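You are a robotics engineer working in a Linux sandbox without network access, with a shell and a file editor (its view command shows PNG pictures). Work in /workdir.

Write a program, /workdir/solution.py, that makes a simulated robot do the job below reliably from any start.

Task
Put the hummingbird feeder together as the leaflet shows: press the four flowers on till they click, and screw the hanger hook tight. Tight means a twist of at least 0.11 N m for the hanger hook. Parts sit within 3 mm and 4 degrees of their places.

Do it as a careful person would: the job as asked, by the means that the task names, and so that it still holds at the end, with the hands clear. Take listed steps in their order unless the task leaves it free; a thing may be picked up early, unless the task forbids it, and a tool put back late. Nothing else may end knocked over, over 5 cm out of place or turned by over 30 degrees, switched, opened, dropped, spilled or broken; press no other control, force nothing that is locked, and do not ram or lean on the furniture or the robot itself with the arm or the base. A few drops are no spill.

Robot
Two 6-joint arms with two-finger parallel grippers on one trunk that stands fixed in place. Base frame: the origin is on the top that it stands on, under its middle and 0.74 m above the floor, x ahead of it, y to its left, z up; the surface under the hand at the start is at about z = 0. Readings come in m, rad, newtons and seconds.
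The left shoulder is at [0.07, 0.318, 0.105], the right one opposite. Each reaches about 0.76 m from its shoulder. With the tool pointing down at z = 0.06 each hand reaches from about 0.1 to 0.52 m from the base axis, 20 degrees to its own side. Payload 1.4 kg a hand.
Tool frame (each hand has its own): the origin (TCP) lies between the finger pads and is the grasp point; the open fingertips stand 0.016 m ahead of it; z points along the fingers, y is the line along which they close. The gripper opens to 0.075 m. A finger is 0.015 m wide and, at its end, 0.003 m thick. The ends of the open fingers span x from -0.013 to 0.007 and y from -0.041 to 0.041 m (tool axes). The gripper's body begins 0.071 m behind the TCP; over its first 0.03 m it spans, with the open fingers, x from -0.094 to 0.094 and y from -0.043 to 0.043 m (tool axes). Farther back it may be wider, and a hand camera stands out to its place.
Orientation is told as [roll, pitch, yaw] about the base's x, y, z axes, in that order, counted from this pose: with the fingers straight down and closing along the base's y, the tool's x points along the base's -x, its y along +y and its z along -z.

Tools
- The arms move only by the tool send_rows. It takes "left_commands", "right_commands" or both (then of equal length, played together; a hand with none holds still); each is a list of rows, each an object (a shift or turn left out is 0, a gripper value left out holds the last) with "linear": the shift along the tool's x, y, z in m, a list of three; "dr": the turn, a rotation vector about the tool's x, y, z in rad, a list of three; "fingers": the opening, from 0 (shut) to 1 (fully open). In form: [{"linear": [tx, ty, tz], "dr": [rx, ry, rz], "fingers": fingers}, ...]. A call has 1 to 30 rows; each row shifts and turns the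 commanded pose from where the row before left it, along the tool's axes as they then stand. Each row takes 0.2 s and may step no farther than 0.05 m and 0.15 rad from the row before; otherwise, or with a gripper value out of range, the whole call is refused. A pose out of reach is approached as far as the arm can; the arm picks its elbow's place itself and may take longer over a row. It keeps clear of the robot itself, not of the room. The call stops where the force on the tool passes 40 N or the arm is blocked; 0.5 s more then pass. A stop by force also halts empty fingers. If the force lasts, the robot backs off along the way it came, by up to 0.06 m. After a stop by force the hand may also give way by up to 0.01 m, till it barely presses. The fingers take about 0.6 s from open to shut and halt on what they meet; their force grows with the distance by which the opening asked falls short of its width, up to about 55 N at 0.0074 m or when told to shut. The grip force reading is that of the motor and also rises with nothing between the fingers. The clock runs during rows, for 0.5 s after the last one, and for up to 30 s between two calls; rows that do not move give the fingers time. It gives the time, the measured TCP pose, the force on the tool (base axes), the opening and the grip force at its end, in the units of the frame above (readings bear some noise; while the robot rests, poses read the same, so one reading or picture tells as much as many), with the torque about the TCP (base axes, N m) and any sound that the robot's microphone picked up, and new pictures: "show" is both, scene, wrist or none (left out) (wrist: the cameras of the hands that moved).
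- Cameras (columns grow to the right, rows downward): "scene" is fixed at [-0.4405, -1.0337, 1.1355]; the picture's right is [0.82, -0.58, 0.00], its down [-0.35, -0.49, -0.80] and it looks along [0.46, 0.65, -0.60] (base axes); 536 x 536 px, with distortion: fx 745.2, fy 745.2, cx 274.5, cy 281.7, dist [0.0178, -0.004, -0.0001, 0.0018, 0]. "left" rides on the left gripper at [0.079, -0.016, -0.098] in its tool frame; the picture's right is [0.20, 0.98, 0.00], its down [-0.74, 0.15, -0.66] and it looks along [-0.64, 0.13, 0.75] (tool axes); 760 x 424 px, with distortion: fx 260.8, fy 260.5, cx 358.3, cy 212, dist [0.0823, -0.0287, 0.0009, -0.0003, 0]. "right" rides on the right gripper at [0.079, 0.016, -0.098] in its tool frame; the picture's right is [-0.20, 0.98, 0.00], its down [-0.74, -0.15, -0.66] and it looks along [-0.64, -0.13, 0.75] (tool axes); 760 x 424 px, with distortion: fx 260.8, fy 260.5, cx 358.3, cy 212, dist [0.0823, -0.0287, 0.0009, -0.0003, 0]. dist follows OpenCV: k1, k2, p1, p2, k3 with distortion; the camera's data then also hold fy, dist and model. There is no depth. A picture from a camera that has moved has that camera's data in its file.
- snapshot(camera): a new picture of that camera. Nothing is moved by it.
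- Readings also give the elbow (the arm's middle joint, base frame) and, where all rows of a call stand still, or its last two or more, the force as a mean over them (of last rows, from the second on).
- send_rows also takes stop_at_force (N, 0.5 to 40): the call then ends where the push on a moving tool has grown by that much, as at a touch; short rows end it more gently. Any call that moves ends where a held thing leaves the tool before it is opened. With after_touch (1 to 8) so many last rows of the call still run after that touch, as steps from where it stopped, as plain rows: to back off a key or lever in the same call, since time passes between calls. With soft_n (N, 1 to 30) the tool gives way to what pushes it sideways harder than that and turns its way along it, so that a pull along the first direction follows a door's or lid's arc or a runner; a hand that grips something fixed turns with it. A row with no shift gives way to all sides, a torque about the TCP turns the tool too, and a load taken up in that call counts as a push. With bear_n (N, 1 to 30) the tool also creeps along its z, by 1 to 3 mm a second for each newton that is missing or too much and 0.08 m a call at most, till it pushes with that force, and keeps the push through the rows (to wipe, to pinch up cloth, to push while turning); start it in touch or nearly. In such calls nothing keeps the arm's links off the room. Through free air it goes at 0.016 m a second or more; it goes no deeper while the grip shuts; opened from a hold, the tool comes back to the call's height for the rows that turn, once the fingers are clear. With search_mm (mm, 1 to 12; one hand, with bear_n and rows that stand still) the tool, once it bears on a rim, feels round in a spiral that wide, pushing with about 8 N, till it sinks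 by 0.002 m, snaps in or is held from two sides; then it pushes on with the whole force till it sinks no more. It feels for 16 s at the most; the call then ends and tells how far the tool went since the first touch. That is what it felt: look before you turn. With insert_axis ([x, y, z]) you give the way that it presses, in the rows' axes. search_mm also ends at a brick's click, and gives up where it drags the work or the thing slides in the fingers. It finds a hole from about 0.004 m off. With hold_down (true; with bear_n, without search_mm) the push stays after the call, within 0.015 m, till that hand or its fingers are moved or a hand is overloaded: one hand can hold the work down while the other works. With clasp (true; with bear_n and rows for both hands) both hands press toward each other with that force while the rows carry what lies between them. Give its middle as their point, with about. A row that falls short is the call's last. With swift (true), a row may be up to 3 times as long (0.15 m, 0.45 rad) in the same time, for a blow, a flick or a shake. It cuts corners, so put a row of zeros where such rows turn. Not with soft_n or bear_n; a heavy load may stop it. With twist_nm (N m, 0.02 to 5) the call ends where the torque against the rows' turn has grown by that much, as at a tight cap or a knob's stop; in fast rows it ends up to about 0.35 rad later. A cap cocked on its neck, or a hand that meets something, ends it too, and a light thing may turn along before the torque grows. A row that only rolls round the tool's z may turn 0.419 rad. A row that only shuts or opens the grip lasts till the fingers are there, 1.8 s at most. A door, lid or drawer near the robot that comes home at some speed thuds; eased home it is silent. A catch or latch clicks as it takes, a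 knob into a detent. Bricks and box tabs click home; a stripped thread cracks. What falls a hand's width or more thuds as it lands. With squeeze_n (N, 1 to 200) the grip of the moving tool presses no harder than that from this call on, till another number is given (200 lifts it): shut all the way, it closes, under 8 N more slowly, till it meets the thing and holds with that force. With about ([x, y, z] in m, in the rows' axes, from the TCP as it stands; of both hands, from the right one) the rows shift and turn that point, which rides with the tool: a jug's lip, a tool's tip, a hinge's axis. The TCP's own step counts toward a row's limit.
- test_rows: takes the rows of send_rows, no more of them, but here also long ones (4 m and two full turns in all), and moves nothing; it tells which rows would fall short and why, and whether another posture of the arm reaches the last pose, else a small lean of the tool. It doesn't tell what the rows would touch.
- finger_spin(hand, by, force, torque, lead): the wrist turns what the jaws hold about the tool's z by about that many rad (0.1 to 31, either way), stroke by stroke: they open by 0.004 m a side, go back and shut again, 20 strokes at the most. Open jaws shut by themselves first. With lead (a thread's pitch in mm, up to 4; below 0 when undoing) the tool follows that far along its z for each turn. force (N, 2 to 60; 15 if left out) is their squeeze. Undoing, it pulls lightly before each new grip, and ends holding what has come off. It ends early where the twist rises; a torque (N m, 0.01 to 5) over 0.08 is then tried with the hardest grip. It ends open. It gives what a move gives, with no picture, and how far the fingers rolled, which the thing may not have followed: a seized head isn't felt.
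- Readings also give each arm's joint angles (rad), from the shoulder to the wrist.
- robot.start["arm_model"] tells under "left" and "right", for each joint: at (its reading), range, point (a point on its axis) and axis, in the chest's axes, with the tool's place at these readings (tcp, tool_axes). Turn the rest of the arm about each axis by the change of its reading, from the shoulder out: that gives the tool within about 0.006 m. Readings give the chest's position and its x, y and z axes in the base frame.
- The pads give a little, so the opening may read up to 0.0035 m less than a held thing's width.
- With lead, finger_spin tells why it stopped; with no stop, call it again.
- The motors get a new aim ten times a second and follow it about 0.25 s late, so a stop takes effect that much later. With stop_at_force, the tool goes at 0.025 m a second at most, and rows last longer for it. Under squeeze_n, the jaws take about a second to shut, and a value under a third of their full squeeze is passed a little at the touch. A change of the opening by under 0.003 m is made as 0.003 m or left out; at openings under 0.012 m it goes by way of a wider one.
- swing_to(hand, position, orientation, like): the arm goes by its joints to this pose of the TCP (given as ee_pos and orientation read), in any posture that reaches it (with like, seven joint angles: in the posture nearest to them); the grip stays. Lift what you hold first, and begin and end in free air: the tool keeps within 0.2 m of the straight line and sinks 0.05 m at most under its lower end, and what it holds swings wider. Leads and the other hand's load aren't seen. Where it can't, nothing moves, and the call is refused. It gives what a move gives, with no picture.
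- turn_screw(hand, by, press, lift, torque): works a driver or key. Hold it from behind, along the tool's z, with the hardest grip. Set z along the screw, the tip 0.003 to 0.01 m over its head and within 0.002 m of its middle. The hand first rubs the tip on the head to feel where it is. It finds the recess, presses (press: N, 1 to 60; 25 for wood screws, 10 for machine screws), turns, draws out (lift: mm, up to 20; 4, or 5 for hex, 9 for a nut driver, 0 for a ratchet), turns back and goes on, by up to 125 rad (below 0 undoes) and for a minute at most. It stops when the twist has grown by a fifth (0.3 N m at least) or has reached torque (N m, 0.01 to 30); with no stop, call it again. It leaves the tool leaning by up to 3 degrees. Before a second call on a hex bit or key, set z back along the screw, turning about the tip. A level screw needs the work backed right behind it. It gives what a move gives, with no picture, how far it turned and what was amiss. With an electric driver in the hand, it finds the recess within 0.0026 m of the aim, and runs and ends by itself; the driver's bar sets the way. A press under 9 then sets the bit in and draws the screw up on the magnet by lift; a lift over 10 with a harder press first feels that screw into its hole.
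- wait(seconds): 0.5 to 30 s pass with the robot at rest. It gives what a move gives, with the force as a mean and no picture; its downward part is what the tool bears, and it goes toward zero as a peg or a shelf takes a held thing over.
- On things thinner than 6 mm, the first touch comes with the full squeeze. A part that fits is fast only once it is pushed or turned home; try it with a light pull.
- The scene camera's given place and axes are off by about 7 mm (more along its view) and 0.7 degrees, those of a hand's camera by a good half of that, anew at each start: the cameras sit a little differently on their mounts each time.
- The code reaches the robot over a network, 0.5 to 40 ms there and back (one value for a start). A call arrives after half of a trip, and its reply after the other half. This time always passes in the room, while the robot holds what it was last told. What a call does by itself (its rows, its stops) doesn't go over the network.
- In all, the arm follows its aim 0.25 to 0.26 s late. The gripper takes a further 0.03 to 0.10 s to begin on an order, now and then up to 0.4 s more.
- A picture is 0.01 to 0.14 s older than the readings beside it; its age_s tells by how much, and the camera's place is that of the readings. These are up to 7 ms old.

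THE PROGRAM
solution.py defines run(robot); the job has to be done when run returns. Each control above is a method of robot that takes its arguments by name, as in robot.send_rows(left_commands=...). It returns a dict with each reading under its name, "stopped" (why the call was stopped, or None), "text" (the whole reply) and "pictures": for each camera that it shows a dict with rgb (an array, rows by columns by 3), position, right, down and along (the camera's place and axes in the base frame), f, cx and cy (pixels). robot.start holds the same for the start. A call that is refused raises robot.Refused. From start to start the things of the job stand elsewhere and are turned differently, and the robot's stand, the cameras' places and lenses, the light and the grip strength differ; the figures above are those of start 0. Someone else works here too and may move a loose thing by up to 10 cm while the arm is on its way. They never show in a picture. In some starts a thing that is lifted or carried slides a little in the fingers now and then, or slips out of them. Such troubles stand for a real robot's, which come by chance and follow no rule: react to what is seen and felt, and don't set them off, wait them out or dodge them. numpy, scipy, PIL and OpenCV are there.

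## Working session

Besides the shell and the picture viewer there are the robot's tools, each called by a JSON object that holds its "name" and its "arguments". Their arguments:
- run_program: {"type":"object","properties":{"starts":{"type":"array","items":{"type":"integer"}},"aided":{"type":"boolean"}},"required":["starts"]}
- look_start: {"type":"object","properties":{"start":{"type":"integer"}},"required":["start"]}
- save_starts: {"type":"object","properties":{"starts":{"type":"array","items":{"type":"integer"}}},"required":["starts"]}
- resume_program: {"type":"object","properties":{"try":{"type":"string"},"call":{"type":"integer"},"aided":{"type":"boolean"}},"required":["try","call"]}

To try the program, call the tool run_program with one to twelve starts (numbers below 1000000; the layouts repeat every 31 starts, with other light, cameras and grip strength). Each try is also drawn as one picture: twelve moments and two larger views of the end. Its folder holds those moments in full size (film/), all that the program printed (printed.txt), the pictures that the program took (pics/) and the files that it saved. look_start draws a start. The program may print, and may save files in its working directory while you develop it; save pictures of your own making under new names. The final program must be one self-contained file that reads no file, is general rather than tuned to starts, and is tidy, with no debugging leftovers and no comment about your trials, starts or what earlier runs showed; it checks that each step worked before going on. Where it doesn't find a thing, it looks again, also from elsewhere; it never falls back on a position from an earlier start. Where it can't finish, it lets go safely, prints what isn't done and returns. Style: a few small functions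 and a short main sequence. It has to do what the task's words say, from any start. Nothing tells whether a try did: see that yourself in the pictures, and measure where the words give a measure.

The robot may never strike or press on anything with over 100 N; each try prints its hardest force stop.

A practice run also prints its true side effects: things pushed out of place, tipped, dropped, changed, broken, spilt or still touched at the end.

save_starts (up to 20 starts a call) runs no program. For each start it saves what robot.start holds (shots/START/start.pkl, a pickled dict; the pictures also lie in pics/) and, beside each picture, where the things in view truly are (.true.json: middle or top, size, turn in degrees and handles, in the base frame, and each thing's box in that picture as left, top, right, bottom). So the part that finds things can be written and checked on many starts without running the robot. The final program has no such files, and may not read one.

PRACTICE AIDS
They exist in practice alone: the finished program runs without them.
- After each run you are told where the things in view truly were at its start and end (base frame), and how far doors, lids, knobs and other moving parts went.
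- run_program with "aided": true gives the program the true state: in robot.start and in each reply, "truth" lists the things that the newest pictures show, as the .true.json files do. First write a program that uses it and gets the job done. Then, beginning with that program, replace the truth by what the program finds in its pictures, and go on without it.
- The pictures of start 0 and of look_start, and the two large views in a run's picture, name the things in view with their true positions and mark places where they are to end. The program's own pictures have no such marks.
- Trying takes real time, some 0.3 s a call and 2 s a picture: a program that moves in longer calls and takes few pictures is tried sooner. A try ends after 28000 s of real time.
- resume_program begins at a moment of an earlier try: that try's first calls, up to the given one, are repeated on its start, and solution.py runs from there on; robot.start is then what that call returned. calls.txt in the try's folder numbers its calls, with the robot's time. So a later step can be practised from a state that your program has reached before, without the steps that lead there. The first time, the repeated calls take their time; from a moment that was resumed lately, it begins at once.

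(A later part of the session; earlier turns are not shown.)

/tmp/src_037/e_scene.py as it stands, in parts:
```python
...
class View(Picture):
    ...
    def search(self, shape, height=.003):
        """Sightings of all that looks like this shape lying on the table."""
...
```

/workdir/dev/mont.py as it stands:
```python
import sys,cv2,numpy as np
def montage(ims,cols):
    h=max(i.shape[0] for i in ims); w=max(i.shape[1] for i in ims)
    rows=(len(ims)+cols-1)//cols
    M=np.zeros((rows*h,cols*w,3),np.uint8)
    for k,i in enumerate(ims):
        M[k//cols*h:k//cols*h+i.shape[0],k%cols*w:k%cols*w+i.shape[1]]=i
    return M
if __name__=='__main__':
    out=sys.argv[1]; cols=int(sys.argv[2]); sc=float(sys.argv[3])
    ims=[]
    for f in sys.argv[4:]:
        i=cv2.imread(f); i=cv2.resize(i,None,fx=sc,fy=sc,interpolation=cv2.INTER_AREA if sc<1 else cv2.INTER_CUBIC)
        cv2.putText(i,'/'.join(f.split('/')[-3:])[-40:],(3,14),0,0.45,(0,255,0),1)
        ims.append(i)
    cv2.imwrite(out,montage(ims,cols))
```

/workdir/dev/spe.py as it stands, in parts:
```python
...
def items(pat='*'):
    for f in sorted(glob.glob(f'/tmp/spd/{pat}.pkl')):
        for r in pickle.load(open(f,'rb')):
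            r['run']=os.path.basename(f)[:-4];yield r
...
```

```bash
cd /workdir; python - <<'E'
import glob,re,collections,numpy as np
S=collections.defaultdict(list)
for f in sorted(glob.glob('runs/03[2-8]*/log.txt')):
    for l in open(f):
        if l.startswith(' take'): k=l.split()[2]+l.split()[-1]
        m=re.search(r' shut .* w([\d.]+)',l)
        if m: S[k].append(float(m[1]))
for k,v in S.items(): print(k,len(v),np.sort(v)[:4],np.sort(v)[-5:])
E
awk '/checkpoint p1/{p=1} /checkpoint p3/{exit} p' runs/038_start129/log.txt | grep -v "vantage" | sed -E 's/ +/ /g' | cut -c1-130 | tail -n +14 | head -48
```

```text
ring0.021 56 [0. 4. 4. 4.] [4.5 4.6 4.6 5.  5. ]
cover0.052 50 [32.2 32.2 32.3 32.4] [33.1 33.1 33.1 33.1 33.3]
flower0.05 202 [ 0.   0.  27.9 28.1] [28.7 49.8 50.  50.  50. ]
moat0.075 47 [50.  50.  50.  50.2] [50.8 50.8 50.8 50.8 51. ]
hook0.024 91 [0. 0. 0. 2.] [ 4.2  4.8 23.6 24.  24.4]
hook0.045 50 [3.1 3.1 3.1 3.1] [ 3.4  3.5 23.8 23.9 24. ]
left0.04 1 [9.] [9.]
dish0.04 4 [9.  9.1 9.2 9.2] [9.  9.1 9.2 9.2]
hook0.055 9 [0.  0.  2.7 2.8] [ 2.8  2.9 54.4 54.4 55. ]
 [138 224s] down 61 e[-0.7 -1.1 -2.9] 0.9d f[ 8 10 2] w32.9 | true z 91 tilt 1 off [ 0 -1] dish [0.352, 0.097] t0
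 [139 226s] down 52 e[-0.4 -0.6 -1.7] 0.6d f[7 9 2] w32.9 | true z 84 tilt 1 off [ 0 -1] dish [0.352, 0.097] t0
 [140 227s] down 42 e[ 0.1 0.3 -1.5] 0.3d f[ 7 10 2] w32.9 | true z 76 tilt 1 off [1 0] dish [0.352, 0.097] t0
 [141 228s] down 33 e[1.4 0. 0.5] 0.4d f[6 9 2] w32.9 | true z 68 tilt 1 off [1 1] dish [0.352, 0.097] t0
 [142 230s] down 24 e[ 0.1 0.1 -1.5] 0.2d f[6 9 1] w32.9 | true z 57 tilt 1 off [1 1] dish [0.352, 0.097] t0
 [143 231s] down 15 e[-0.6 0.1 -2.1] 0.1d f[7 8 2] w32.9 | true z 48 tilt 1 off [1 0] dish [0.352, 0.097] t0
 [144 232s] down 5 e[-0.2 0.6 2.6] 0.3d f[1 1 3] w32.9 | true z 43 tilt 0 off [1 1] dish [0.352, 0.097] t0
 [145 234s] down -4 e[-0.8 0.5 3.2] 0.4d f[1 0 6] w32.9 | true z 35 tilt 0 off [1 1] dish [0.352, 0.097] t0
 placed feeder cover 0.5 [ 0.8 1.8 -0.1] tilt [-0.6 -1.4]
 spot feeder 0.8 0.8 [-0.1 -0.8 -0.1]
 [150 239s] done e[0. 0. 0.] 0.0d f[-7 -7 -3] w74.9 | true z 35 tilt 0 off [1 1] dish [0.352, 0.097] t0
== checkpoint p2 call 150 t 239 cpu 37 real 513
 awkward 0.0
 take feeder flower left cost 0.16 pitch 0 [ 0.64 -0.16 2.39 0.87 1.53 0.35] 0.05
 spot feeder flower 0.82 0.82 [ 0.3 1. -0.1]
 [163 256s] down 27 e[-0.1 -1.7 0.1] 0.5d f[-2 -2 3] w49.7 
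 [164 258s] down 14 e[-1.1 -0. -0.6] 0.3d f[-2 -1 3] w49.7 
 [165 260s] down 0 e[-0.2 -0.4 0.4] 0.3d f[-1 -2 3] w49.7 
 [166 260s] shut e[-0.2 -0.4 0.2] 0.3d f[ 0 -2 6] w28.4 | true z 0 tilt 0
 held 0.83 [ 0.4 -0.5 0.3 -3.6 -1.8 -1271.3]
 held 0.95 [ 0.1 -0.1 -0.1 0.4 -0.2 7.5]
 spot feeder 0.78 0.78 [-0.4 -4.3 1. ]
 held 0.97 [-0. 0. 0.1 0.2 -0.4 1.4]
 spot feeder 0.74 0.74 [-0.3 -0.5 0.5]
 [184 281s] down 13 e[ 0. 0.7 -1. ] 0.2d f[0 0 4] w28.4 | true z 59 tilt 0 off [10 7] dish [0.352, 0.097] t0
 [185 282s] down 4 e[ 0.1 -0.4 1.2] 0.1d f[2 0 6] w28.4 | true z 53 tilt 1 off [11 7] dish [0.352, 0.097] t0
 [186 284s] down -4 e[-0.1 -0.4 9.1] 0.4d f[ 4 -3 14] w28.4 | true z 53 tilt 0 off [11 7] dish [0.352, 0.097] t0
 held 0.92 [-0. 0. 0. 0.2 -0.3 2.5]
 spot feeder 0.74 0.74 [-0.8 -0. -0.1]
 [191 289s] down 12 e[-0.1 1. 0.4] 0.2d f[0 1 3] w28.4 | true z 60 tilt 1 off [9 8] dish [0.352, 0.097] t0
 [192 290s] down 4 e[0.9 1.2 1.5] 0.2d f[2 0 9] w28.4 | true z 53 tilt 1 off [10 8] dish [0.352, 0.097] t0
 [193 292s] down -4 e[0.7 0.9 9.2] 0.4d f[ 5 -2 15] w28.4 | true z 53 tilt 1 off [10 8] dish [0.352, 0.097] t0
 held 0.91 [-0. -0.1 0. 0.2 -0.4 3.7]
 spot feeder 0.73 0.73 [0.1 0.5 0.3]
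 [199 298s] down 13 e[-0.1 0.9 0.6] 0.5d f[1 1 3] w28.4 | true z 61 tilt 0 off [9 7] dish [0.352, 0.097] t0
 [200 299s] down 4 e[-0.3 1. 1.1] 0.4d f[1 0 5] w28.4 | true z 53 tilt 1 off [9 7] dish [0.352, 0.097] t0
 [201 300s] down -4 e[-0. 1.2 8.7] 0.4d f[ 3 -1 10] w28.4 | true z 53 tilt 1 off [9 7] dish [0.352, 0.097] t0
 held 0.83 [ 0.1 0.1 -0. 0.2 -0.4 -17.5]
 spot feeder 0.75 0.75 [ 0. 0.5 -0. ]
 [206 305s] down 12 e[ 0.2 -0.7 1.6] 0.3d f[ 6 -5 2] w28.4 | true z 60 tilt 0 off [10 7] dish [0.352, 0.097] t0
 [207 307s] down 4 e[-0.7 0.1 1.9] 0.5d f[ 0 -2 7] w28.4 | true z 53 tilt 1 off [9 7] dish [0.352, 0.097] t0
 [208 308s] down -4 e[-0.9 0.3 8.9] 0.4d f[ 4 -5 15] w28.4 | true z 53 tilt 1 off [9 8] dish [0.352, 0.097] t0
 held 0.92 [ 0. -0. -0.1 0.3 -0.4 -3. ]
 spot feeder 0.77 0.77 [-0.6 -0.6 0.2]
 [216 316s] down 13 e[ 0.9 2.3 -0.4] 0.3d f[ 4 -1 2] w28.4 | true z 61 tilt 0 off [8 7] dish [0.352, 0.097] t0
 [217 318s] down 5 e[0.8 0.8 0.7] 0.3d f[-1 3 5] w28.4 | true z 53 tilt 0 off [8 6] dish [0.352, 0.097] t0
 [218 319s] down -4 e[0.7 0.5 8.8] 0.3d f[ 3 -1 12] w28.4 | true z 53 tilt 0 off [8 6] dish [0.352, 0.097] t0
 held 0.95 [-0.1 -0.1 -0. 0.2 -0.4 17.6]
```

```bash
cd /workdir; ls runs/038_start129/fit0[0-3]* | sed 's/.*fit//' | tr '\n' ' '; python dev/mont.py /tmp/m.png 3 1 $(ls runs/038_start129/fit0* | sed -n '8p;14p;15p;19p;21p;33p')
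```

```text
001_spot93.jpg 002_held94.jpg 003_held84.jpg 004_spot92.jpg 005_held84.jpg 006_spot88.jpg 007_placed.jpg 008_spot86.jpg 009_spot94.jpg 010_held98.jpg 011_held87.jpg 012_spot50.jpg 013_held82.jpg 014_spot86.jpg 015_placed.jpg 016_spot80.jpg 017_spot82.jpg 018_held83.jpg 019_held95.jpg 020_spot78.jpg 021_held97.jpg 022_spot74.jpg 023_held92.jpg 024_spot74.jpg 025_held91.jpg 026_spot73.jpg 027_held83.jpg 028_spot75.jpg 029_held92.jpg 030_spot77.jpg 031_held95.jpg 032_spot75.jpg 033_held89.jpg 034_spot74.jpg 035_held77.jpg 036_spot78.jpg 037_held97.jpg 038_spot75.jpg 039_spot75.jpg 
```

View /tmp/m.png

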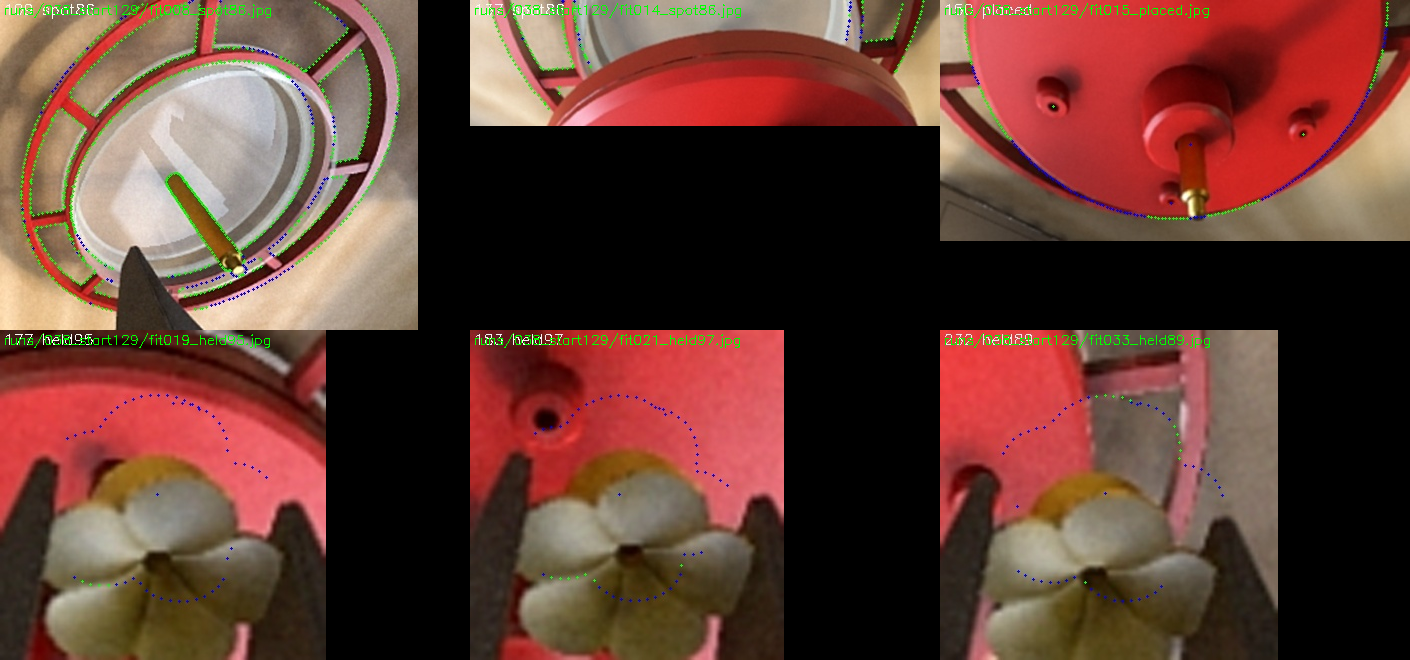

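```bash
cd /workdir && wc -l src/*.py && cat src/g_task.py
```

```text
   83 src/a_geo.py
  129 src/b_shape.py
  156 src/c_view.py
  301 src/d_arm.py
  217 src/e_scene.py
  345 src/f_bench.py
  316 src/g_task.py
  126 src/h_screw.py
 1673 total
# ---------------------------------------------------------------- picking and placing

NUDGES = [.001 * max(k - 1, 0) ** .5 * heading(2.4 * k) for k in range(18)]


def inspect(arm, view):
    """Find the load, which may have slid down, in a view and hide it there; returns how well it matches."""
    shape, tool = arm.load.shape, arm.tool
    doubt = spread(tool, (.003, .002, .0015), [.003] * 3 if shape in (FLOWER, MOAT, STANDING) else (.03, .06, .03))
    fits = [view.locate(shape, raised(tool @ arm.held, -slid), doubt, None if shape in (FLOWER, HOOK) else (0,))
            for slid in (0, .008, .016)]
    seen = max(fits, key=lambda seen: seen.share + .13 * (seen is fits[0]))
    print('   held', round(seen.share, 2), (1000 * gap(arm.held, arm.mount @ seen.frame)).round(1))  # DEV
    keep(view, 'held%.0f' % (100 * seen.share))  # DEV
    if seen.share > .4:
        arm.held = arm.mount @ seen.frame
    view.hidden = arm.screen(arm.cargo())
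    return seen.share


def glance(arm):
    """A view from the hand, in which a load is checked."""
    view = View(arm)
    if arm.load:
        if not arm.holds():
            raise Slip(f'the {arm.load.shape.name} slipped')
        inspect(arm, view)
    return view


def outlooks(bench, arm, part, tool):
    """Views of a part from several vantages near a tool pose."""
    for joints in filter(arm.allows, bench.vantages(arm, part, tool)):
        with suppress(Stop):
            bench.travel(arm, joints, opening=None if arm.load else .075)
            yield glance(arm)


def look(bench, arm, part, tool):
    """Find a part from near a tool pose; the hook together with the ring, on which it may lie."""
    for view in outlooks(bench, arm, part, tool):
        for other in bench.parts:
            if part.shape is HOOK and other.shape is RING:
                bench.spot(other, view)
        if bench.spot(part, view):
            return view
    bench.missed.append((part.shape, part.pose))
    raise Trouble(f'the {part.shape.name} is not where it was')


def lower(arm, tool, beyond=.004, step=.01, lag=.0055):
    """Lower the tool in steps to a little beyond a pose, or till it lags; returns by how much it misses the pose."""
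    drift, start = np.zeros(3), gap(tool, arm.tool)[2]
    for height in np.linspace(start, -beyond, 2 + int(max(start + beyond, 0) / step))[1:]:
        bias = arm.bias
        with suppress(Stop):
            arm.move(pose(height * UP - drift) @ tool, .3)
        miss = gap(raised(tool, height), arm.tool)[:3]
        tell(arm, 'down %.0f' % (1000 * height), raised(tool, height))  # DEV
        if miss[2] > .002:
            arm.bias = bias
        if miss[2] > lag:
            break
        drift += miss * [.4, .4, 0]
    return miss + height * UP


def approach(arm, grasp, grip):
    """Bring the open fingers down round a part; if they do not get there, that posture is barred."""
    joints = arm.reach(grasp)
    with suppress(Stop):
        arm.move(raised(grasp, .04), opening=grip.gape)
        if lower(arm, grasp, 0, .017)[2] < .004 or lower(arm, grasp, .003, lag=.013)[2] < .011:
            return True
        arm.move(raised(grasp, HOVER))
    arm.barred.append(joints)
    return False


def seize(arm, part, grasp, grip):
    """Shut the fingers on a part and lift it; tells whether it came along."""
    arm.hold = grip
    arm.grip(0)
    tell(arm, 'shut', grasp, part)  # DEV
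    if arm.holds():
        tool, skew = arm.tool, wrap(bearing(arm.tool[:, 1]) + rad(90) - bearing(part.pose[:, 2]), np.pi)
        place = turned(part.pose, skew, apply(tool, PADS)) if part.shape is HOOK else part.pose
        arm.load, arm.held, arm.source, part.track = part, inv(tool) @ place, tool, []
        arm.move(raised(grasp, .02), .4)
        if inspect(arm, View(arm)) < .3:
            lower(arm, tool, 0)
            arm.load = None
    if not arm.load:
        arm.grip(grip.gape)
    arm.move(raised(grasp, HOVER))
    return arm.load is part


def feasible(bench, part, planner):
    """The planner's first plan whose postures the arm can take."""
    for _ in range(40):
        plan = planner()
        if plan.arm is None:
            break
        print(' take', part.shape.name, plan.arm.hand, 'cost %.2f pitch %.0f' % (plan.cost, np.degrees(plan.pitch)), plan.arm.reach(plan.grasp).round(2), plan.grip.gape)  # DEV
        bench.make_way(plan.arm)
        if all(map(plan.arm.allows, plan.arm.reach(np.array([plan.grasp, raised(plan.grasp, HOVER), plan.release])))):
            return plan
    raise Trouble(f'the {part.shape.name} is out of reach')


def take(bench, part, planner):
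    """Pick a part up as the planner says, after a close look at it; returns the plan."""
    for leeway in np.linspace(.01, .04, 8):
        plan = feasible(bench, part, planner)
        look(bench, plan.arm, part, raised(plan.grasp, HOVER))
        tools = [tool for grip, tools in grasps(part, plan.pitch) if grip is plan.grip for tool in tools]
        grasp = min(tools, key=lambda tool: apart(tool, plan.grasp))
        if apart(grasp, plan.grasp) < leeway:
            if approach(plan.arm, grasp, plan.grip) and seize(plan.arm, part, grasp, plan.grip):
                return plan
            part.failed += (plan.grip,)
    raise Trouble(f'there is no way to take the {part.shape.name}')


def let_go(arm, rise):
    part, arm.load = arm.load, None
    arm.grip(max(arm.hold.gape, part.shape.grip.gape))
    part.pose = arm.tool @ arm.held
    arm.move(raised(arm.tool, rise))


def set_down(bench, arm, release):
    """Carry the load to a place on the table, given by the tool's pose there."""
    part = arm.load
    bench.travel(arm, arm.reach(raised(release, HOVER)))
    glance(arm)
    if part.shape.name == HOOK.name:
        part.shape = STANDING if (arm.tool @ arm.held)[2, 2] > .7 else HOOK
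    lower(arm, grounded(part.shape, arm.tool @ arm.held) @ inv(arm.held), .003, .017)
    let_go(arm, HOVER + .05 * (part.shape is STANDING))
    part.pose = grounded(part.shape, part.pose)


def shift(bench, part):
    """Move a part to a better place on the table."""
    plan = take(bench, part, lambda: bench.plan_shift(part))
    set_down(bench, plan.arm, plan.release)


def fetch(bench, part, planner):
    """Pick a part up as the planner says, after moving it nearer if need be."""
    for bearable in (1, 2.5, 6):
        if planner().cost < max(bearable, bench.plan_shift(part).cost + .6):
            break
        shift(bench, part)
    return take(bench, part, planner)


def stand(bench, hook):
    """Stand the lying hook up on the table, so that it can be taken from above."""
    plan = fetch(bench, hook, lambda: bench.plan_shift(hook, stand=True))
    set_down(bench, plan.arm, plan.release)


def fouls(part, other, reach):
    """Whether a part comes this near to the middle of the bands of a ring round the other."""
    return (abs(norm((part.points() - other.pose[:3, 3])[:, :2], axis=1) - .083) < reach).any()


def make_room(bench):
    """Move the hook off the ring, what lies where the ring is to go, and the feeder if it stands badly."""
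    feeder, loose = bench.feeder, [part for part in bench.parts[1:] if part.shape is not RING]
    for ring in [part for part in bench.parts if part.shape is RING]:
        for part in loose:
            if fouls(part, feeder, .022) or part.shape is HOOK and fouls(part, ring, .018):
                shift(bench, part)
    trouble = min(map(bench.awkward, bench.arms)) + 10 * any(fouls(part, feeder, .018) for part in loose)
    if not bench.fitted:
        trouble += 200 * bench.clutter[norm(GRID - feeder.pose[:3, 3], axis=2) < RING.radius].max()
    print(' awkward %.1f' % trouble)  # DEV
    if trouble > 1.5 and len(bench.fitted) <= KIT.index(MOAT) and bench.plan_shift(feeder).cost < min(trouble, 10):
        shift(bench, feeder)


# ---------------------------------------------------------------- putting parts on the feeder

TWIRL = np.linspace(.1, .7, 7)       # the hook's first turn, in rad


def upright(frame, on):
    """The pose at the origin of another and along its z that is otherwise turned like this one."""
    return on @ spun(2 * np.arctan2(*Rotation.from_matrix(on[:3, :3].T @ frame[:3, :3]).as_quat()[2:]))


def press(arm):
    """Press down ever harder, till something clicks."""
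    joints, aim, tool, clicks = arm.joints, arm.aim, arm.tool, arm.clicks
    with suppress(Stop):
        for force in (10, 16, 21, 26):
            arm.send(np.linspace(arm.aim, arm.strain(joints, force), 4)[1:], rest=2)
            tell(arm, 'press %d' % force, tool)  # DEV
            push = norm(arm.reply[arm.hand + '_contact_force'])
            if arm.clicks > clicks or norm(gap(tool, arm.tool)[:3]) > .01 or push > 31:
                break
        arm.send(np.linspace(arm.aim, aim, 4)[1:])


def seats(bench, shape):
    """The free places for a part, in the feeder's frame."""
    places = [rim.mean(0)[:2] for rim in ports(bench.fitted)] if shape is FLOWER else [(0, 0)]
    return [pose((*place, shape.seat[0])) for place in places]


def sight(bench, arm):
    """Look at the load over the feeder; returns where it is from the feeder's foot."""
    bench.spot(bench.feeder, glance(arm), .004)
    return apply(inv(bench.feeder.pose), (arm.tool @ arm.held)[:3, 3])


def start_thread(bench, arm):
    """Give the held hook a first turn on the rod; tells whether a light pull then takes the feeder along."""
    feeder, offset = bench.feeder, sight(bench, arm)
    print('   offset', (1000 * offset).round(1))  # DEV
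    if norm(offset[:2]) > .004:
        return False
    axis = (arm.tool @ arm.held)[:3, 3]
    path = arm.reach(np.array([raised(turned(arm.tool, -angle, axis), -.002) for angle in TWIRL]))
    arm.follow(path[arm.margin(path) > .1], .6)
    sight(bench, arm)
    tool = arm.tool
    tell(arm, 'turned', tool)  # DEV
    arm.move(raised(tool, .012), .4)
    view = glance(arm)
    seen = max((view.locate(feeder.shape, guess, on_table(feeder.shape, .003, .003), (0,))
                for guess in (feeder.pose, arm.tool @ inv(tool) @ feeder.pose)), key=lambda seen: seen.share)
    rise = gap(feeder.pose, seen.pose())[2]
    tell(arm, 'pulled %.1f rise %.1f share %.2f' % (1000 * gap(tool, arm.tool)[2], 1000 * rise, seen.share), tool)  # DEV
    if rise < gap(tool, arm.tool)[2] / 2:
        return False
    lower(arm, tool, .002)
    return True


def goes_on(bench, arm, tool, leeway):
    """Lower the load onto its seat; tells whether it is on, and by how much the tool misses its pose."""
    clicks, miss = arm.clicks, lower(arm, tool)
    if arm.load.shape is STANDING:
        return start_thread(bench, arm), miss
    if arm.load.shape is FLOWER:
        if miss[2] < leeway:
            press(arm)
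        return arm.clicks > clicks, miss
    return miss[2] < .0055 and norm(miss[:2]) < .005, miss


def offer(bench, part):
    """Fetch a part and put it on its seat; returns the arm, which still holds it, and the seat."""
    def planner():
        goals = np.concatenate([feeder.pose @ seat @ SPINS for seat in seats(bench, part.shape)])
        return bench.plan(part, goals, TIP + CLEAR - floor, lean=4)

    def goal(height):
        return upright(plan.release @ arm.held, feeder.pose @ raised(seat, height - floor)) @ inv(arm.held)

    feeder, (floor, entry) = bench.feeder, part.shape.seat
    plan = fetch(bench, part, planner)
    arm = plan.arm
    seat = min(seats(bench, part.shape), key=lambda seat: norm((feeder.pose @ seat - plan.release @ arm.held)[:3, 3]))
    for nudges, leeway in zip(np.reshape(NUDGES, (3, -1, 3)), (.004, .0055, .007)):
        look(bench, arm, feeder, goal(TIP + CLEAR))
        arm.move(goal(TIP + CLEAR))
        drift = np.zeros(3)
        for nudge in nudges:
            arm.move(pose(nudge - drift) @ goal(entry + .014), .4)
            sight(bench, arm)
            done, miss = goes_on(bench, arm, pose(nudge - drift) @ goal(floor), leeway)
            if done:
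                return arm, seat
            drift += (miss - drift) * [.5, .5, 0]
            arm.move(raised(arm.tool, .008), .4)
        arm.move(goal(TIP + CLEAR), .4)
    raise Trouble(f'the {part.shape.name} does not go on')


def confirm(bench, arm, part, seat):
    """See that a part sits on its seat, from several sides if need be; returns the view that shows it."""
    feeder, doubt = bench.feeder, spread(np.eye(4), (.002, .002, .003), [.03] * 3)
    feeder.track = []
    arm.grip(.075)
    for view in chain([View(arm)], outlooks(bench, arm, feeder, arm.tool)):
        if part.shape not in (RING, COVER):
            bench.spot(feeder, view, .008)
        seen = view.locate(part.shape, upright(part.pose, feeder.pose @ seat), doubt, (0,))
        keep(view, 'placed')  # DEV
        place = seen.pose()
        print('   placed', part.shape.name, round(seen.share, 2), (1000 * (place - feeder.pose @ seat)[:3, 3]).round(1), 'tilt', np.degrees(place[:2, 2]).round(1))  # DEV
        if seen.share > .4 and norm(gap(feeder.pose @ seat, place)[:3]) < .008 and norm(place[:2, 2]) < rad(6):
            part.pose = place
            return view
    raise Trouble(f'the {part.shape.name} does not sit right')


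def fit_on(bench, shape):
    """Put the next part on the feeder."""
    part = bench.part(shape, *[STANDING] * (shape is HOOK))
    if part.shape is HOOK:
        stand(bench, part)
    arm, seat = offer(bench, part)
    let_go(arm, max(HOVER, TIP + .01 - shape.seat[0]))
    view = confirm(bench, arm, part, seat)
    bench.join(part, seat)
    bench.spot(bench.feeder, view, .004)
    tell(arm, 'done', arm.tool, part)  # DEV
```

```bash
cd /workdir && cat src/f_bench.py
```

```text
# ---------------------------------------------------------------- the bench and all that is on it

SWEEPS = [[[rad(turn), *lift, 1.35, 1.65] for turn in there] + [[rad(turn), *lift, 1.79, -1.65] for turn in back]
          for lift, there, back in (((-.6, 1.7, 1.35), (-60, -25, 10, 45, 80), (85, 42, -2, -45)),      # near the base
                                    ((0, 1.1, 1.45), (-55, -20, 20, 60), (65, 25, -15, -50)))]          # farther out
KIT = (RING, COVER, FLOWER, FLOWER, FLOWER, FLOWER, MOAT, HOOK)
SPINS = np.array([spun(rad(angle)) for angle in range(0, 360, 15)])
HOVER, CLEAR = .05, .022
PADS = np.array([-.002, 0, .008])       # where the fingers pinch
ROLL = np.array([-.044, 0, -.065])      # where the wrist's roll axis leaves the palm
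HOOK_GRASPS = [(HOOK.grip, along, .011, [0]) for along in (.06, .075, .045)] + [     # grip, place, depth, skews
    (Grip(.003, .0245, .045, .3), .019, .008, [0]), (Grip(.003, .003, .055, 1.5), .058, .011, [0, -22, 22, -44, 44])]
SWEEP, SLACK = 1.57, .28                # the wrist's roll each way, and how far the hook's loop trails it


@dataclass(eq=False)
class Part:
    shape: Shape
    pose: np.ndarray
    track: list         # its sightings since it last moved
    failed: tuple = ()  # the grips with which it did not come along

    def points(self):
        return apply(self.pose, np.concatenate(self.shape.pieces))


@dataclass
class Plan:
    cost: float
    arm: Arm = None
    grip: Grip = None
    pitch: float = 0
    grasp: np.ndarray = None    # the tool's pose where it takes the part
    release: np.ndarray = None  # and where it lets go of it


def pinch(place, yaw, pitch, tips):
    """The tool's pose with its pads at a place, leaning about the line along which they close."""
    axes = rot(yaw * UP) @ DOWN @ rot((0, -pitch, 0))
    height = tips + .008 * np.cos(pitch) + .0084 * abs(np.sin(pitch))
    return pose(np.r_[place[:2], height] - axes @ PADS, axes)


def astride(arm, top, rolls):
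    """Postures with the hand as upright as can be and the middle of its palm, where it rolls, at a place."""
    turns = [rot(bearing(top - arm.base) * UP) @ DOWN @ rot((0, -lean, 0)) for lean in rad(range(7))]
    joints = arm.reach(np.array([pose(top - axes @ ROLL, axes) for axes in turns]))
    return np.array([np.r_[joints[np.isfinite(joints[:, 0]).argmax(), :5], -arm.side * roll] for roll in rolls])


def grasps(part, pitch):
    """Ways to take a part: grips, each with poses of the tool that leave the part sitting alike in the hand."""
    frame, grip = part.pose, part.shape.grip
    if part.shape is HOOK:
        return [(grip, [pinch(place, bearing(side * frame[:, 2]) + skew, pitch, max(grip.tips, place[2] - depth))
                        for skew in rad(skews)])
                for grip, along, depth, skews in HOOK_GRASPS for place in [apply(frame, along * UP)]
                for side in (-1, 1)]
    if part.shape is STANDING:
        groups = [[(apply(frame, .09 * UP), bearing(side * frame[:, 0]))] for side in (1, -1)]
    elif part.shape is RING:
        gaps = bearing(frame[:, 0]) + rad(np.arange(22.5, 360, 45))
        groups = [[(frame[:3, 3] + .0955 * heading(at), at + side) for at in gaps] for side in rad((90, -90))]
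    else:
        groups = [[(frame[:3, 3], yaw) for yaw in rad(range(0, 360, 15))]]
    return [(grip, [pinch(place, yaw, pitch, grip.tips) for place, yaw in group]) for group in groups]


def raise_map(heights, pieces):
    for piece in pieces:
        corners = cv2.convexHull(np.int32((piece - GRID[0, 0])[:, 1::-1] / CELL * 16))
        heights = np.maximum(heights, cv2.fillConvexPoly(0 * heights, corners, float(piece[:, 2].max()), 8, 4))
    return heights


def crowding(points, heights):
    """How near each of these sets of points comes to the table and to things on it."""
    near = sum(weight * np.maximum(np.nanmax(on_grid(grown(heights, cells), points) - points[..., 2], 1), 0)
               for cells, weight in ((0, 60), (2, 20), (5, 5)))
    return near + 1000 * np.maximum(.001 - points[..., 2].min(1), 0)


class Bench:
    """What is known of the table, the parts and the arms."""

    def __init__(self, robot):
        self.robot, self.arms = robot, []
        self.arms += [Arm(robot, hand, self.arms) for hand in ('left', 'right')]
        self.parts, self.tracks, self.fitted, self.tight = [], [], [], False
        self.missed = []        # shapes and poses at which a close look found nothing
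        self.clutter, self.table = np.zeros(GRID.shape[:2], np.float32), False

    def part(self, *shapes):
        """The loose part of such a shape that lies nearest to the feeder."""
        parts = [part for part in self.parts if part.shape in shapes]
        if not parts:
            raise Trouble(f'the {shapes[0].name} is not to be seen')
        return min(parts, key=lambda part: norm((part.pose - self.feeder.pose)[:2, 3]))

    @property
    def feeder(self):
        return self.parts[0]

    def sweep(self, arm, postures):
        """Views from those of the postures that are neither over anything tall nor far to the side of the parts."""
        views, tools = [], arm.chain(np.array(postures))[0]
        free = on_grid(self.clutter, apply(tools, arm.bulk())).max(1) < .15
        free &= arm.side * tools[:, 1, 3] < max([.51] + [arm.side * part.pose[1, 3] for part in self.parts])
        with suppress(Stop):
            for posture in np.array(postures)[free]:
                arm.follow([posture], 1.3)
                views.append(View(arm))
        arm.follow([np.r_[arm.joints[0], REST[1:4], arm.joints[4:]], REST], 1.3)
        return views

    def survey(self):
        """Look all over the table with both hands, and again from elsewhere if a part is not found."""
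        views, tracks, self.clutter = [], self.tracks, 0 * self.clutter
        for arm in self.arms:
            arm.relax()
            arm.follow([np.r_[arm.joints[0], REST[1:]]])
        for postures in SWEEPS:
            for arm in self.arms:
                views += self.sweep(arm, postures)
                arm.mount = find_mount([view for view in views if view.arm is arm])
            for view in views:
                view.hidden = view.arm.screen()
            self.tracks = [*tracks]
            self.study(views)
            if self.parts:
                self.chart(views)
            sure = [part for part in self.parts if support(part.track) > (.3 if part.shape.name == HOOK.name else 1)]
            if len(sure) + len(self.fitted) > len(KIT) and not self.missed:
                break
        if not self.parts:
            raise Trouble('the dish is not to be seen')

    def chart(self, views):
        """Map the clutter, and the part of the table that is known to bear things."""
        taken = self.heights(clutter=False) > 0
        for part in self.parts:
            taken |= (norm(GRID - part.pose[:3, 3], axis=2) < part.shape.radius) & (part.shape is not HOOK)
        self.clutter, hull = find_clutter(views, taken), cv2.convexHull(np.argwhere(taken | self.table)[:, ::-1])
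        self.table = cv2.fillConvexPoly(np.uint8(taken), hull, 1) > 0

    def make_way(self, arm):
        """Draw the other arm back."""
        for other in self.arms:
            if other is not arm and abs(other.joints - REST).max() > .2:
                self.travel(other, REST)

    def travel(self, arm, joints, **options):
        """Take an arm to a posture, with its hand and load passing over the other parts."""
        points = arm.bulk(arm.opening)
        hang = max(-(points @ tool[2, :3]).min() for tool in arm.chain(np.array([arm.joints, joints]))[0])
        top = max([TIP] + [part.points()[:, 2].max() for part in self.parts if part is not arm.load])
        arm.travel(joints, top + CLEAR + hang, **options)

    def study(self, views):
        """Find the feeder and the parts that are still to go on it, the large ones first; learn the arms' errors."""
        def check(seen, height):
            guess, doubt = grounded(seen.shape, seen.pose()), on_table(seen.shape, .012, height)
            others = [view for view in views if view.joints is not seen.joints]
            return rank([seen] + [view.locate(seen.shape, guess, doubt, (0,)) for view in others])

        def worth(track):
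            best = track[0]
            misses = sum(norm((best.pose() - at)[:2, 3]) < .03 for shape, at in self.missed if shape is best.shape)
            return sum(seen.quality ** 10 for seen in track) / 30 ** misses

        def find(kind, height, within):
            shapes, count = [kind] + [STANDING] * (kind is HOOK), wanted.count(kind)
            tracks = group([seen for view in views for shape in shapes for seen in view.search(shape, height)], within)
            tracks = [track if support(track) > 1.5 else check(track[0], height) for track in tracks[:count + 3]]
            print('   ', kind.name, [round(support(t), 2) for t in tracks])  # DEV
            tracks = sorted((track for track in tracks if support(track) > .2), key=worth, reverse=True)[:count]
            self.tracks += tracks * (kind is not HOOK)
            return [Part(track[0].shape, None, track) for track in tracks]

        def settle():
            calibrate(self.arms, self.tracks)
            print('found', [(p.shape.name[-4:], round(float(support(p.track)), 1)) for p in self.parts])  # DEV
            for part in self.parts:
                part.pose = grounded(part.shape, part.track[0].pose())

        wanted = [assembly(self.fitted) if self.fitted else DISH, *KIT[len(self.fitted):]]
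        self.parts = find(wanted[0], .015, .1)
        if not self.parts:
            return
        self.parts += [part for kind in (RING, COVER) if kind in wanted for part in find(kind, .015, .1)]
        settle()
        views = [view.without(self.feeder) for view in views]
        self.parts += [part for kind in (FLOWER, MOAT, HOOK) if kind in wanted for part in find(kind, .003, .025)]
        settle()

    def join(self, part, seat):
        """Count a part to the feeder, whose frame is squared to the base anew."""
        feeder, turn = self.feeder, spun(bearing(self.feeder.pose[:, 0]))
        self.fitted = [(shape, turn @ at) for shape, at in self.fitted]
        self.fitted.append((part.shape, pose(apply(turn, seat[:3, 3])) @ spun(bearing(part.pose[:, 0]))))
        self.parts.remove(part)
        for arm in self.arms:
            arm.barred = []
        feeder.shape = assembly(self.fitted)
        feeder.pose = pose((part if part.shape in (RING, COVER) else feeder).pose[:3, 3] * [1, 1, 0])

    def heights(self, *skip, clutter=True):
        """How high things stand on each cell of the table."""
        robot = [box((-37, 37), (-109, 109), [70]) + arm.base for arm in self.arms]
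        robot += [lathe((50, 60)), lathe((20, 300))]
        parts = [apply(part.pose, piece) for part in self.parts if part not in skip for piece in part.shape.pieces]
        return raise_map(self.clutter * clutter, robot + parts)

    def effort(self, arm, tools, rise, opening, heights):
        """How hard it is for an arm to bring its tool straight down to each of these poses."""
        joints, costs = arm.reach(np.array([tools, raised(tools, rise)])), np.full(len(tools), np.inf)
        able = np.isfinite(joints).all((0, 2))
        if able.any():
            joints, points = joints[:, able], hand(opening, arm.side)
            costs[able] = (crowding(np.concatenate([apply(tools[able], points), arm.wrist(joints[0])], 1), heights)
                           + (np.maximum(*(arm.cramp(postures, points) for postures in joints)) / .009) ** 2
                           + ((.05 / arm.margin(joints)) ** 2 + .03 * joints[..., 5] ** 2 + .1 * joints[..., 1] ** 2
                              + (.45 / joints[..., 2]) ** 4).max(0))
        return costs

    def awkward(self, arm):
        """How hard it is for an arm to roll its hand over the feeder."""
        postures = astride(arm, apply(self.feeder.pose, (TIP + CROWN) * UP), np.linspace(-SWEEP, SWEEP + SLACK, 12))
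        if np.isnan(postures).any():
            return np.inf
        tools, points = arm.model(postures)[0], arm.bulk()
        costs = crowding(apply(tools, points), self.heights(self.feeder)) + 100 * arm.cramp(postures, points)
        return costs.max() + 20 * norm(tools[6, :2, 2])

    def plan(self, part, goals, rise, toll=0, pitches=range(-20, 50, 10), lean=2):
        """The easiest way to take a part and to lower it by rise onto one of the goals, each with its toll."""
        heights, best = self.heights(part), Plan(np.inf)
        for pitch in sorted(rad(pitches), key=abs):
            for grip, tools in grasps(part, pitch):
                tools, shutting = np.array(tools), np.linspace(grip.width, grip.gape, 4)
                swept = [piece for opening in shutting for piece in jaws(opening)[:4]]
                if part.shape is HOOK:
                    swept += [apply(inv(tools[0]) @ raised(part.pose, .003), np.outer((.01, .03, .09, .115), UP))]
                least = 3 * crowding(apply(tools, np.concatenate(swept)), heights) + lean * pitch ** 2
                least += grip.toll + part.failed.count(grip)
                for arm in self.arms if least.min() + np.min(toll) < best.cost else ():
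                    costs = least + self.effort(arm, tools, HOVER, grip.gape, heights)
                    grasp, cost = tools[costs.argmin()], costs.min()
                    if cost + np.min(toll) < best.cost:
                        releases = goals @ inv(part.pose) @ tools[0]
                        costs = cost + toll + self.effort(arm, releases, rise, grip.gape, heights)
                        if costs.min() < best.cost:
                            best = Plan(costs.min(), arm, grip, pitch, grasp, releases[costs.argmin()])
        return best

    def homes(self):
        """The arms that have the feeder within easy reach, or else the nearest one."""
        ranges = [norm(arm.base - self.feeder.pose[:3, 3]) for arm in self.arms]
        return [arm for arm, far in zip(self.arms, ranges) if far <= max(min(ranges), .345)]

    def room(self, part):
        """The toll for putting a part on each cell of the table, by how little room it has there."""
        heights = self.heights(part)
        room = distance(heights == 0) - part.shape.radius
        if part is self.feeder:
            room = np.minimum(distance(heights == 0) + .02, distance(heights < .2) - .08) - RING.radius
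        for other in self.parts:
            if other is not part and (other is self.feeder or other.shape is RING):
                room = np.minimum(room, norm(GRID - other.pose[:3, 3], axis=2) - RING.radius - part.shape.radius)
        return np.float32(.01 / np.maximum(room - .01, 1e-6))

    def plan_shift(self, part, stand=False):
        """The easiest way to move a part to a free place that suits an arm near the feeder."""
        bases, room = np.array([arm.base for arm in self.homes()]), self.room(part)
        places = GRID[::7, ::7][self.table[::7, ::7]]
        tolls = 30 * (norm(places - bases[:, None], axis=2) - .28) ** 2 + on_grid(room, places[None])
        cells = np.argsort(tolls.min(0))[:60]
        centred = np.eye(4) if stand else pose(-centre(part) * [1, 1, 0]) @ grounded(part.shape, part.pose)
        goals = np.concatenate([pose(place) @ SPINS @ centred for place in places[cells]])
        tolls = np.repeat(tolls[:, cells], len(SPINS), axis=1)
        if stand:
            return self.plan(part, goals, HOVER, tolls.min(0), (35,), 0)
        if part.shape is HOOK:
            outward = goals[:, :3, 3] - bases[:, None]
            tolls += 3 * np.maximum((goals[:, :3, 2] * outward).sum(2) / norm(outward, axis=2) + .7, 0) ** 2
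            tolls += on_grid(room, apply(goals, np.outer((.015, .1), UP))).max(1)
        return self.plan(part, goals, HOVER, tolls.min(0), range(-40, 60, 10))

    def vantages(self, arm, part, tool):
        """Postures near a tool pose from which a part is seen well, each from another side; the best first."""
        across = rot((bearing(tool[:, 1]) - rad(90)) * UP)
        tools = np.array([pose(across @ (-x, y, z)) @ tool @ pose(axes=rot((0, -lean, 0))) for y, x, (z, lean)
                          in product((-.12, -.06, 0, .06, .12), (-.04, 0, .04, .08), ((0, 0), (.04, 0), (.025, .2)))])
        eyes, clear = inv(tools @ arm.mount) @ part.pose, 1 - arm.screen(arm.cargo())
        clear[:15], clear[-15:] = 0, 0
        costs = [1.5 * apart(tool, other) + 3 * norm(gap(tool, other)[3:]) ** 2 for other in tools]
        costs += .5 * self.effort(arm, tools, 0, .075, self.heights())
        for _, pieces in part.shape.layers:
            pixels = arm.camera.project(apply(eyes, np.concatenate(pieces)))
            costs -= np.nan_to_num(sample(clear, pixels)).mean(1) / len(part.shape.layers)
        best = sorted((min(side, key=costs.item) for side in np.arange(len(tools)).reshape(5, -1)), key=costs.item)
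        print('   vantage', (gap(tool, tools[best[0]])[:3] @ across).round(3), costs[best[:3]].round(2))  # DEV
        return [arm.reach(tools[k]) for k in best[:3] if costs[k] < costs.min() + .7]

    def note(self, part, view, seen):
        """Take a sighting as a part's pose; learn from it if the part lies flat on the table."""
        if part.shape is not HOOK and (part.shape is not RING or seen.pose()[2, 3] < .01):
            if not part.track or norm((seen.pose() - part.track[-1].pose())[:2, 3]) > .02:
                part.track = []
                self.tracks.append(part.track)
            part.track.append(seen)
            calibrate(self.arms, self.tracks)
            seen = view.locate(part.shape, grounded(part.shape, seen.pose()), on_table(part.shape, .005, .002), (0,))
        part.pose = seen.pose()

    def spot(self, part, view, shift=.012):
        """Find a part in a view, where it was or, if it may have been shifted far, anywhere near."""
        guess, doubt = grounded(part.shape, part.pose), on_table(part.shape, shift, .004)
        guesses = [guess] + [pose(.01 * heading(angle)) @ guess for angle in range(6) if part.shape is DISH]
        seen = max((view.locate(part.shape, guess, doubt, (0,) if shift < .01 else None) for guess in guesses),
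                   key=lambda seen: seen.share)
        print('   spot', part.shape.name, round(seen.quality, 2), round(seen.share, 2), (1000 * (seen.pose() - part.pose)[:3, 3]).round(1))  # DEV
        keep(view, 'spot%.0f' % (100 * seen.quality))  # DEV
        if seen.share < .7 and shift > .01:
            others = [other.pose[:2, 3] for other in self.parts if other.shape is part.shape and other is not part]
            found = [seen for seen in (view if part is self.feeder else view.without(self.feeder)).search(part.shape)
                     if seen.quality > .5 and all(norm(seen.pose()[:2, 3] - at) > .02 for at in others)]
            seen = max([seen, *found], key=lambda seen: seen.share)
        found = seen.share > (.5 if part is self.feeder else .6) and seen.quality > .3
        if found:
            self.note(part, view, seen)
        return found


def centre(part):
    return apply(part.pose, (part.shape is HOOK) * .055 * UP)


def grounded(shape, frame):
    """The nearest pose in which a part lies on the table."""
    if shape is HOOK:
        return raised(frame, np.clip(apply(frame, .019 * UP)[2], .0124, .023) - apply(frame, .019 * UP)[2])
    return pose(frame[:3, 3] * [1, 1, 0], rot(bearing(frame[:, 0]) * UP))
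```

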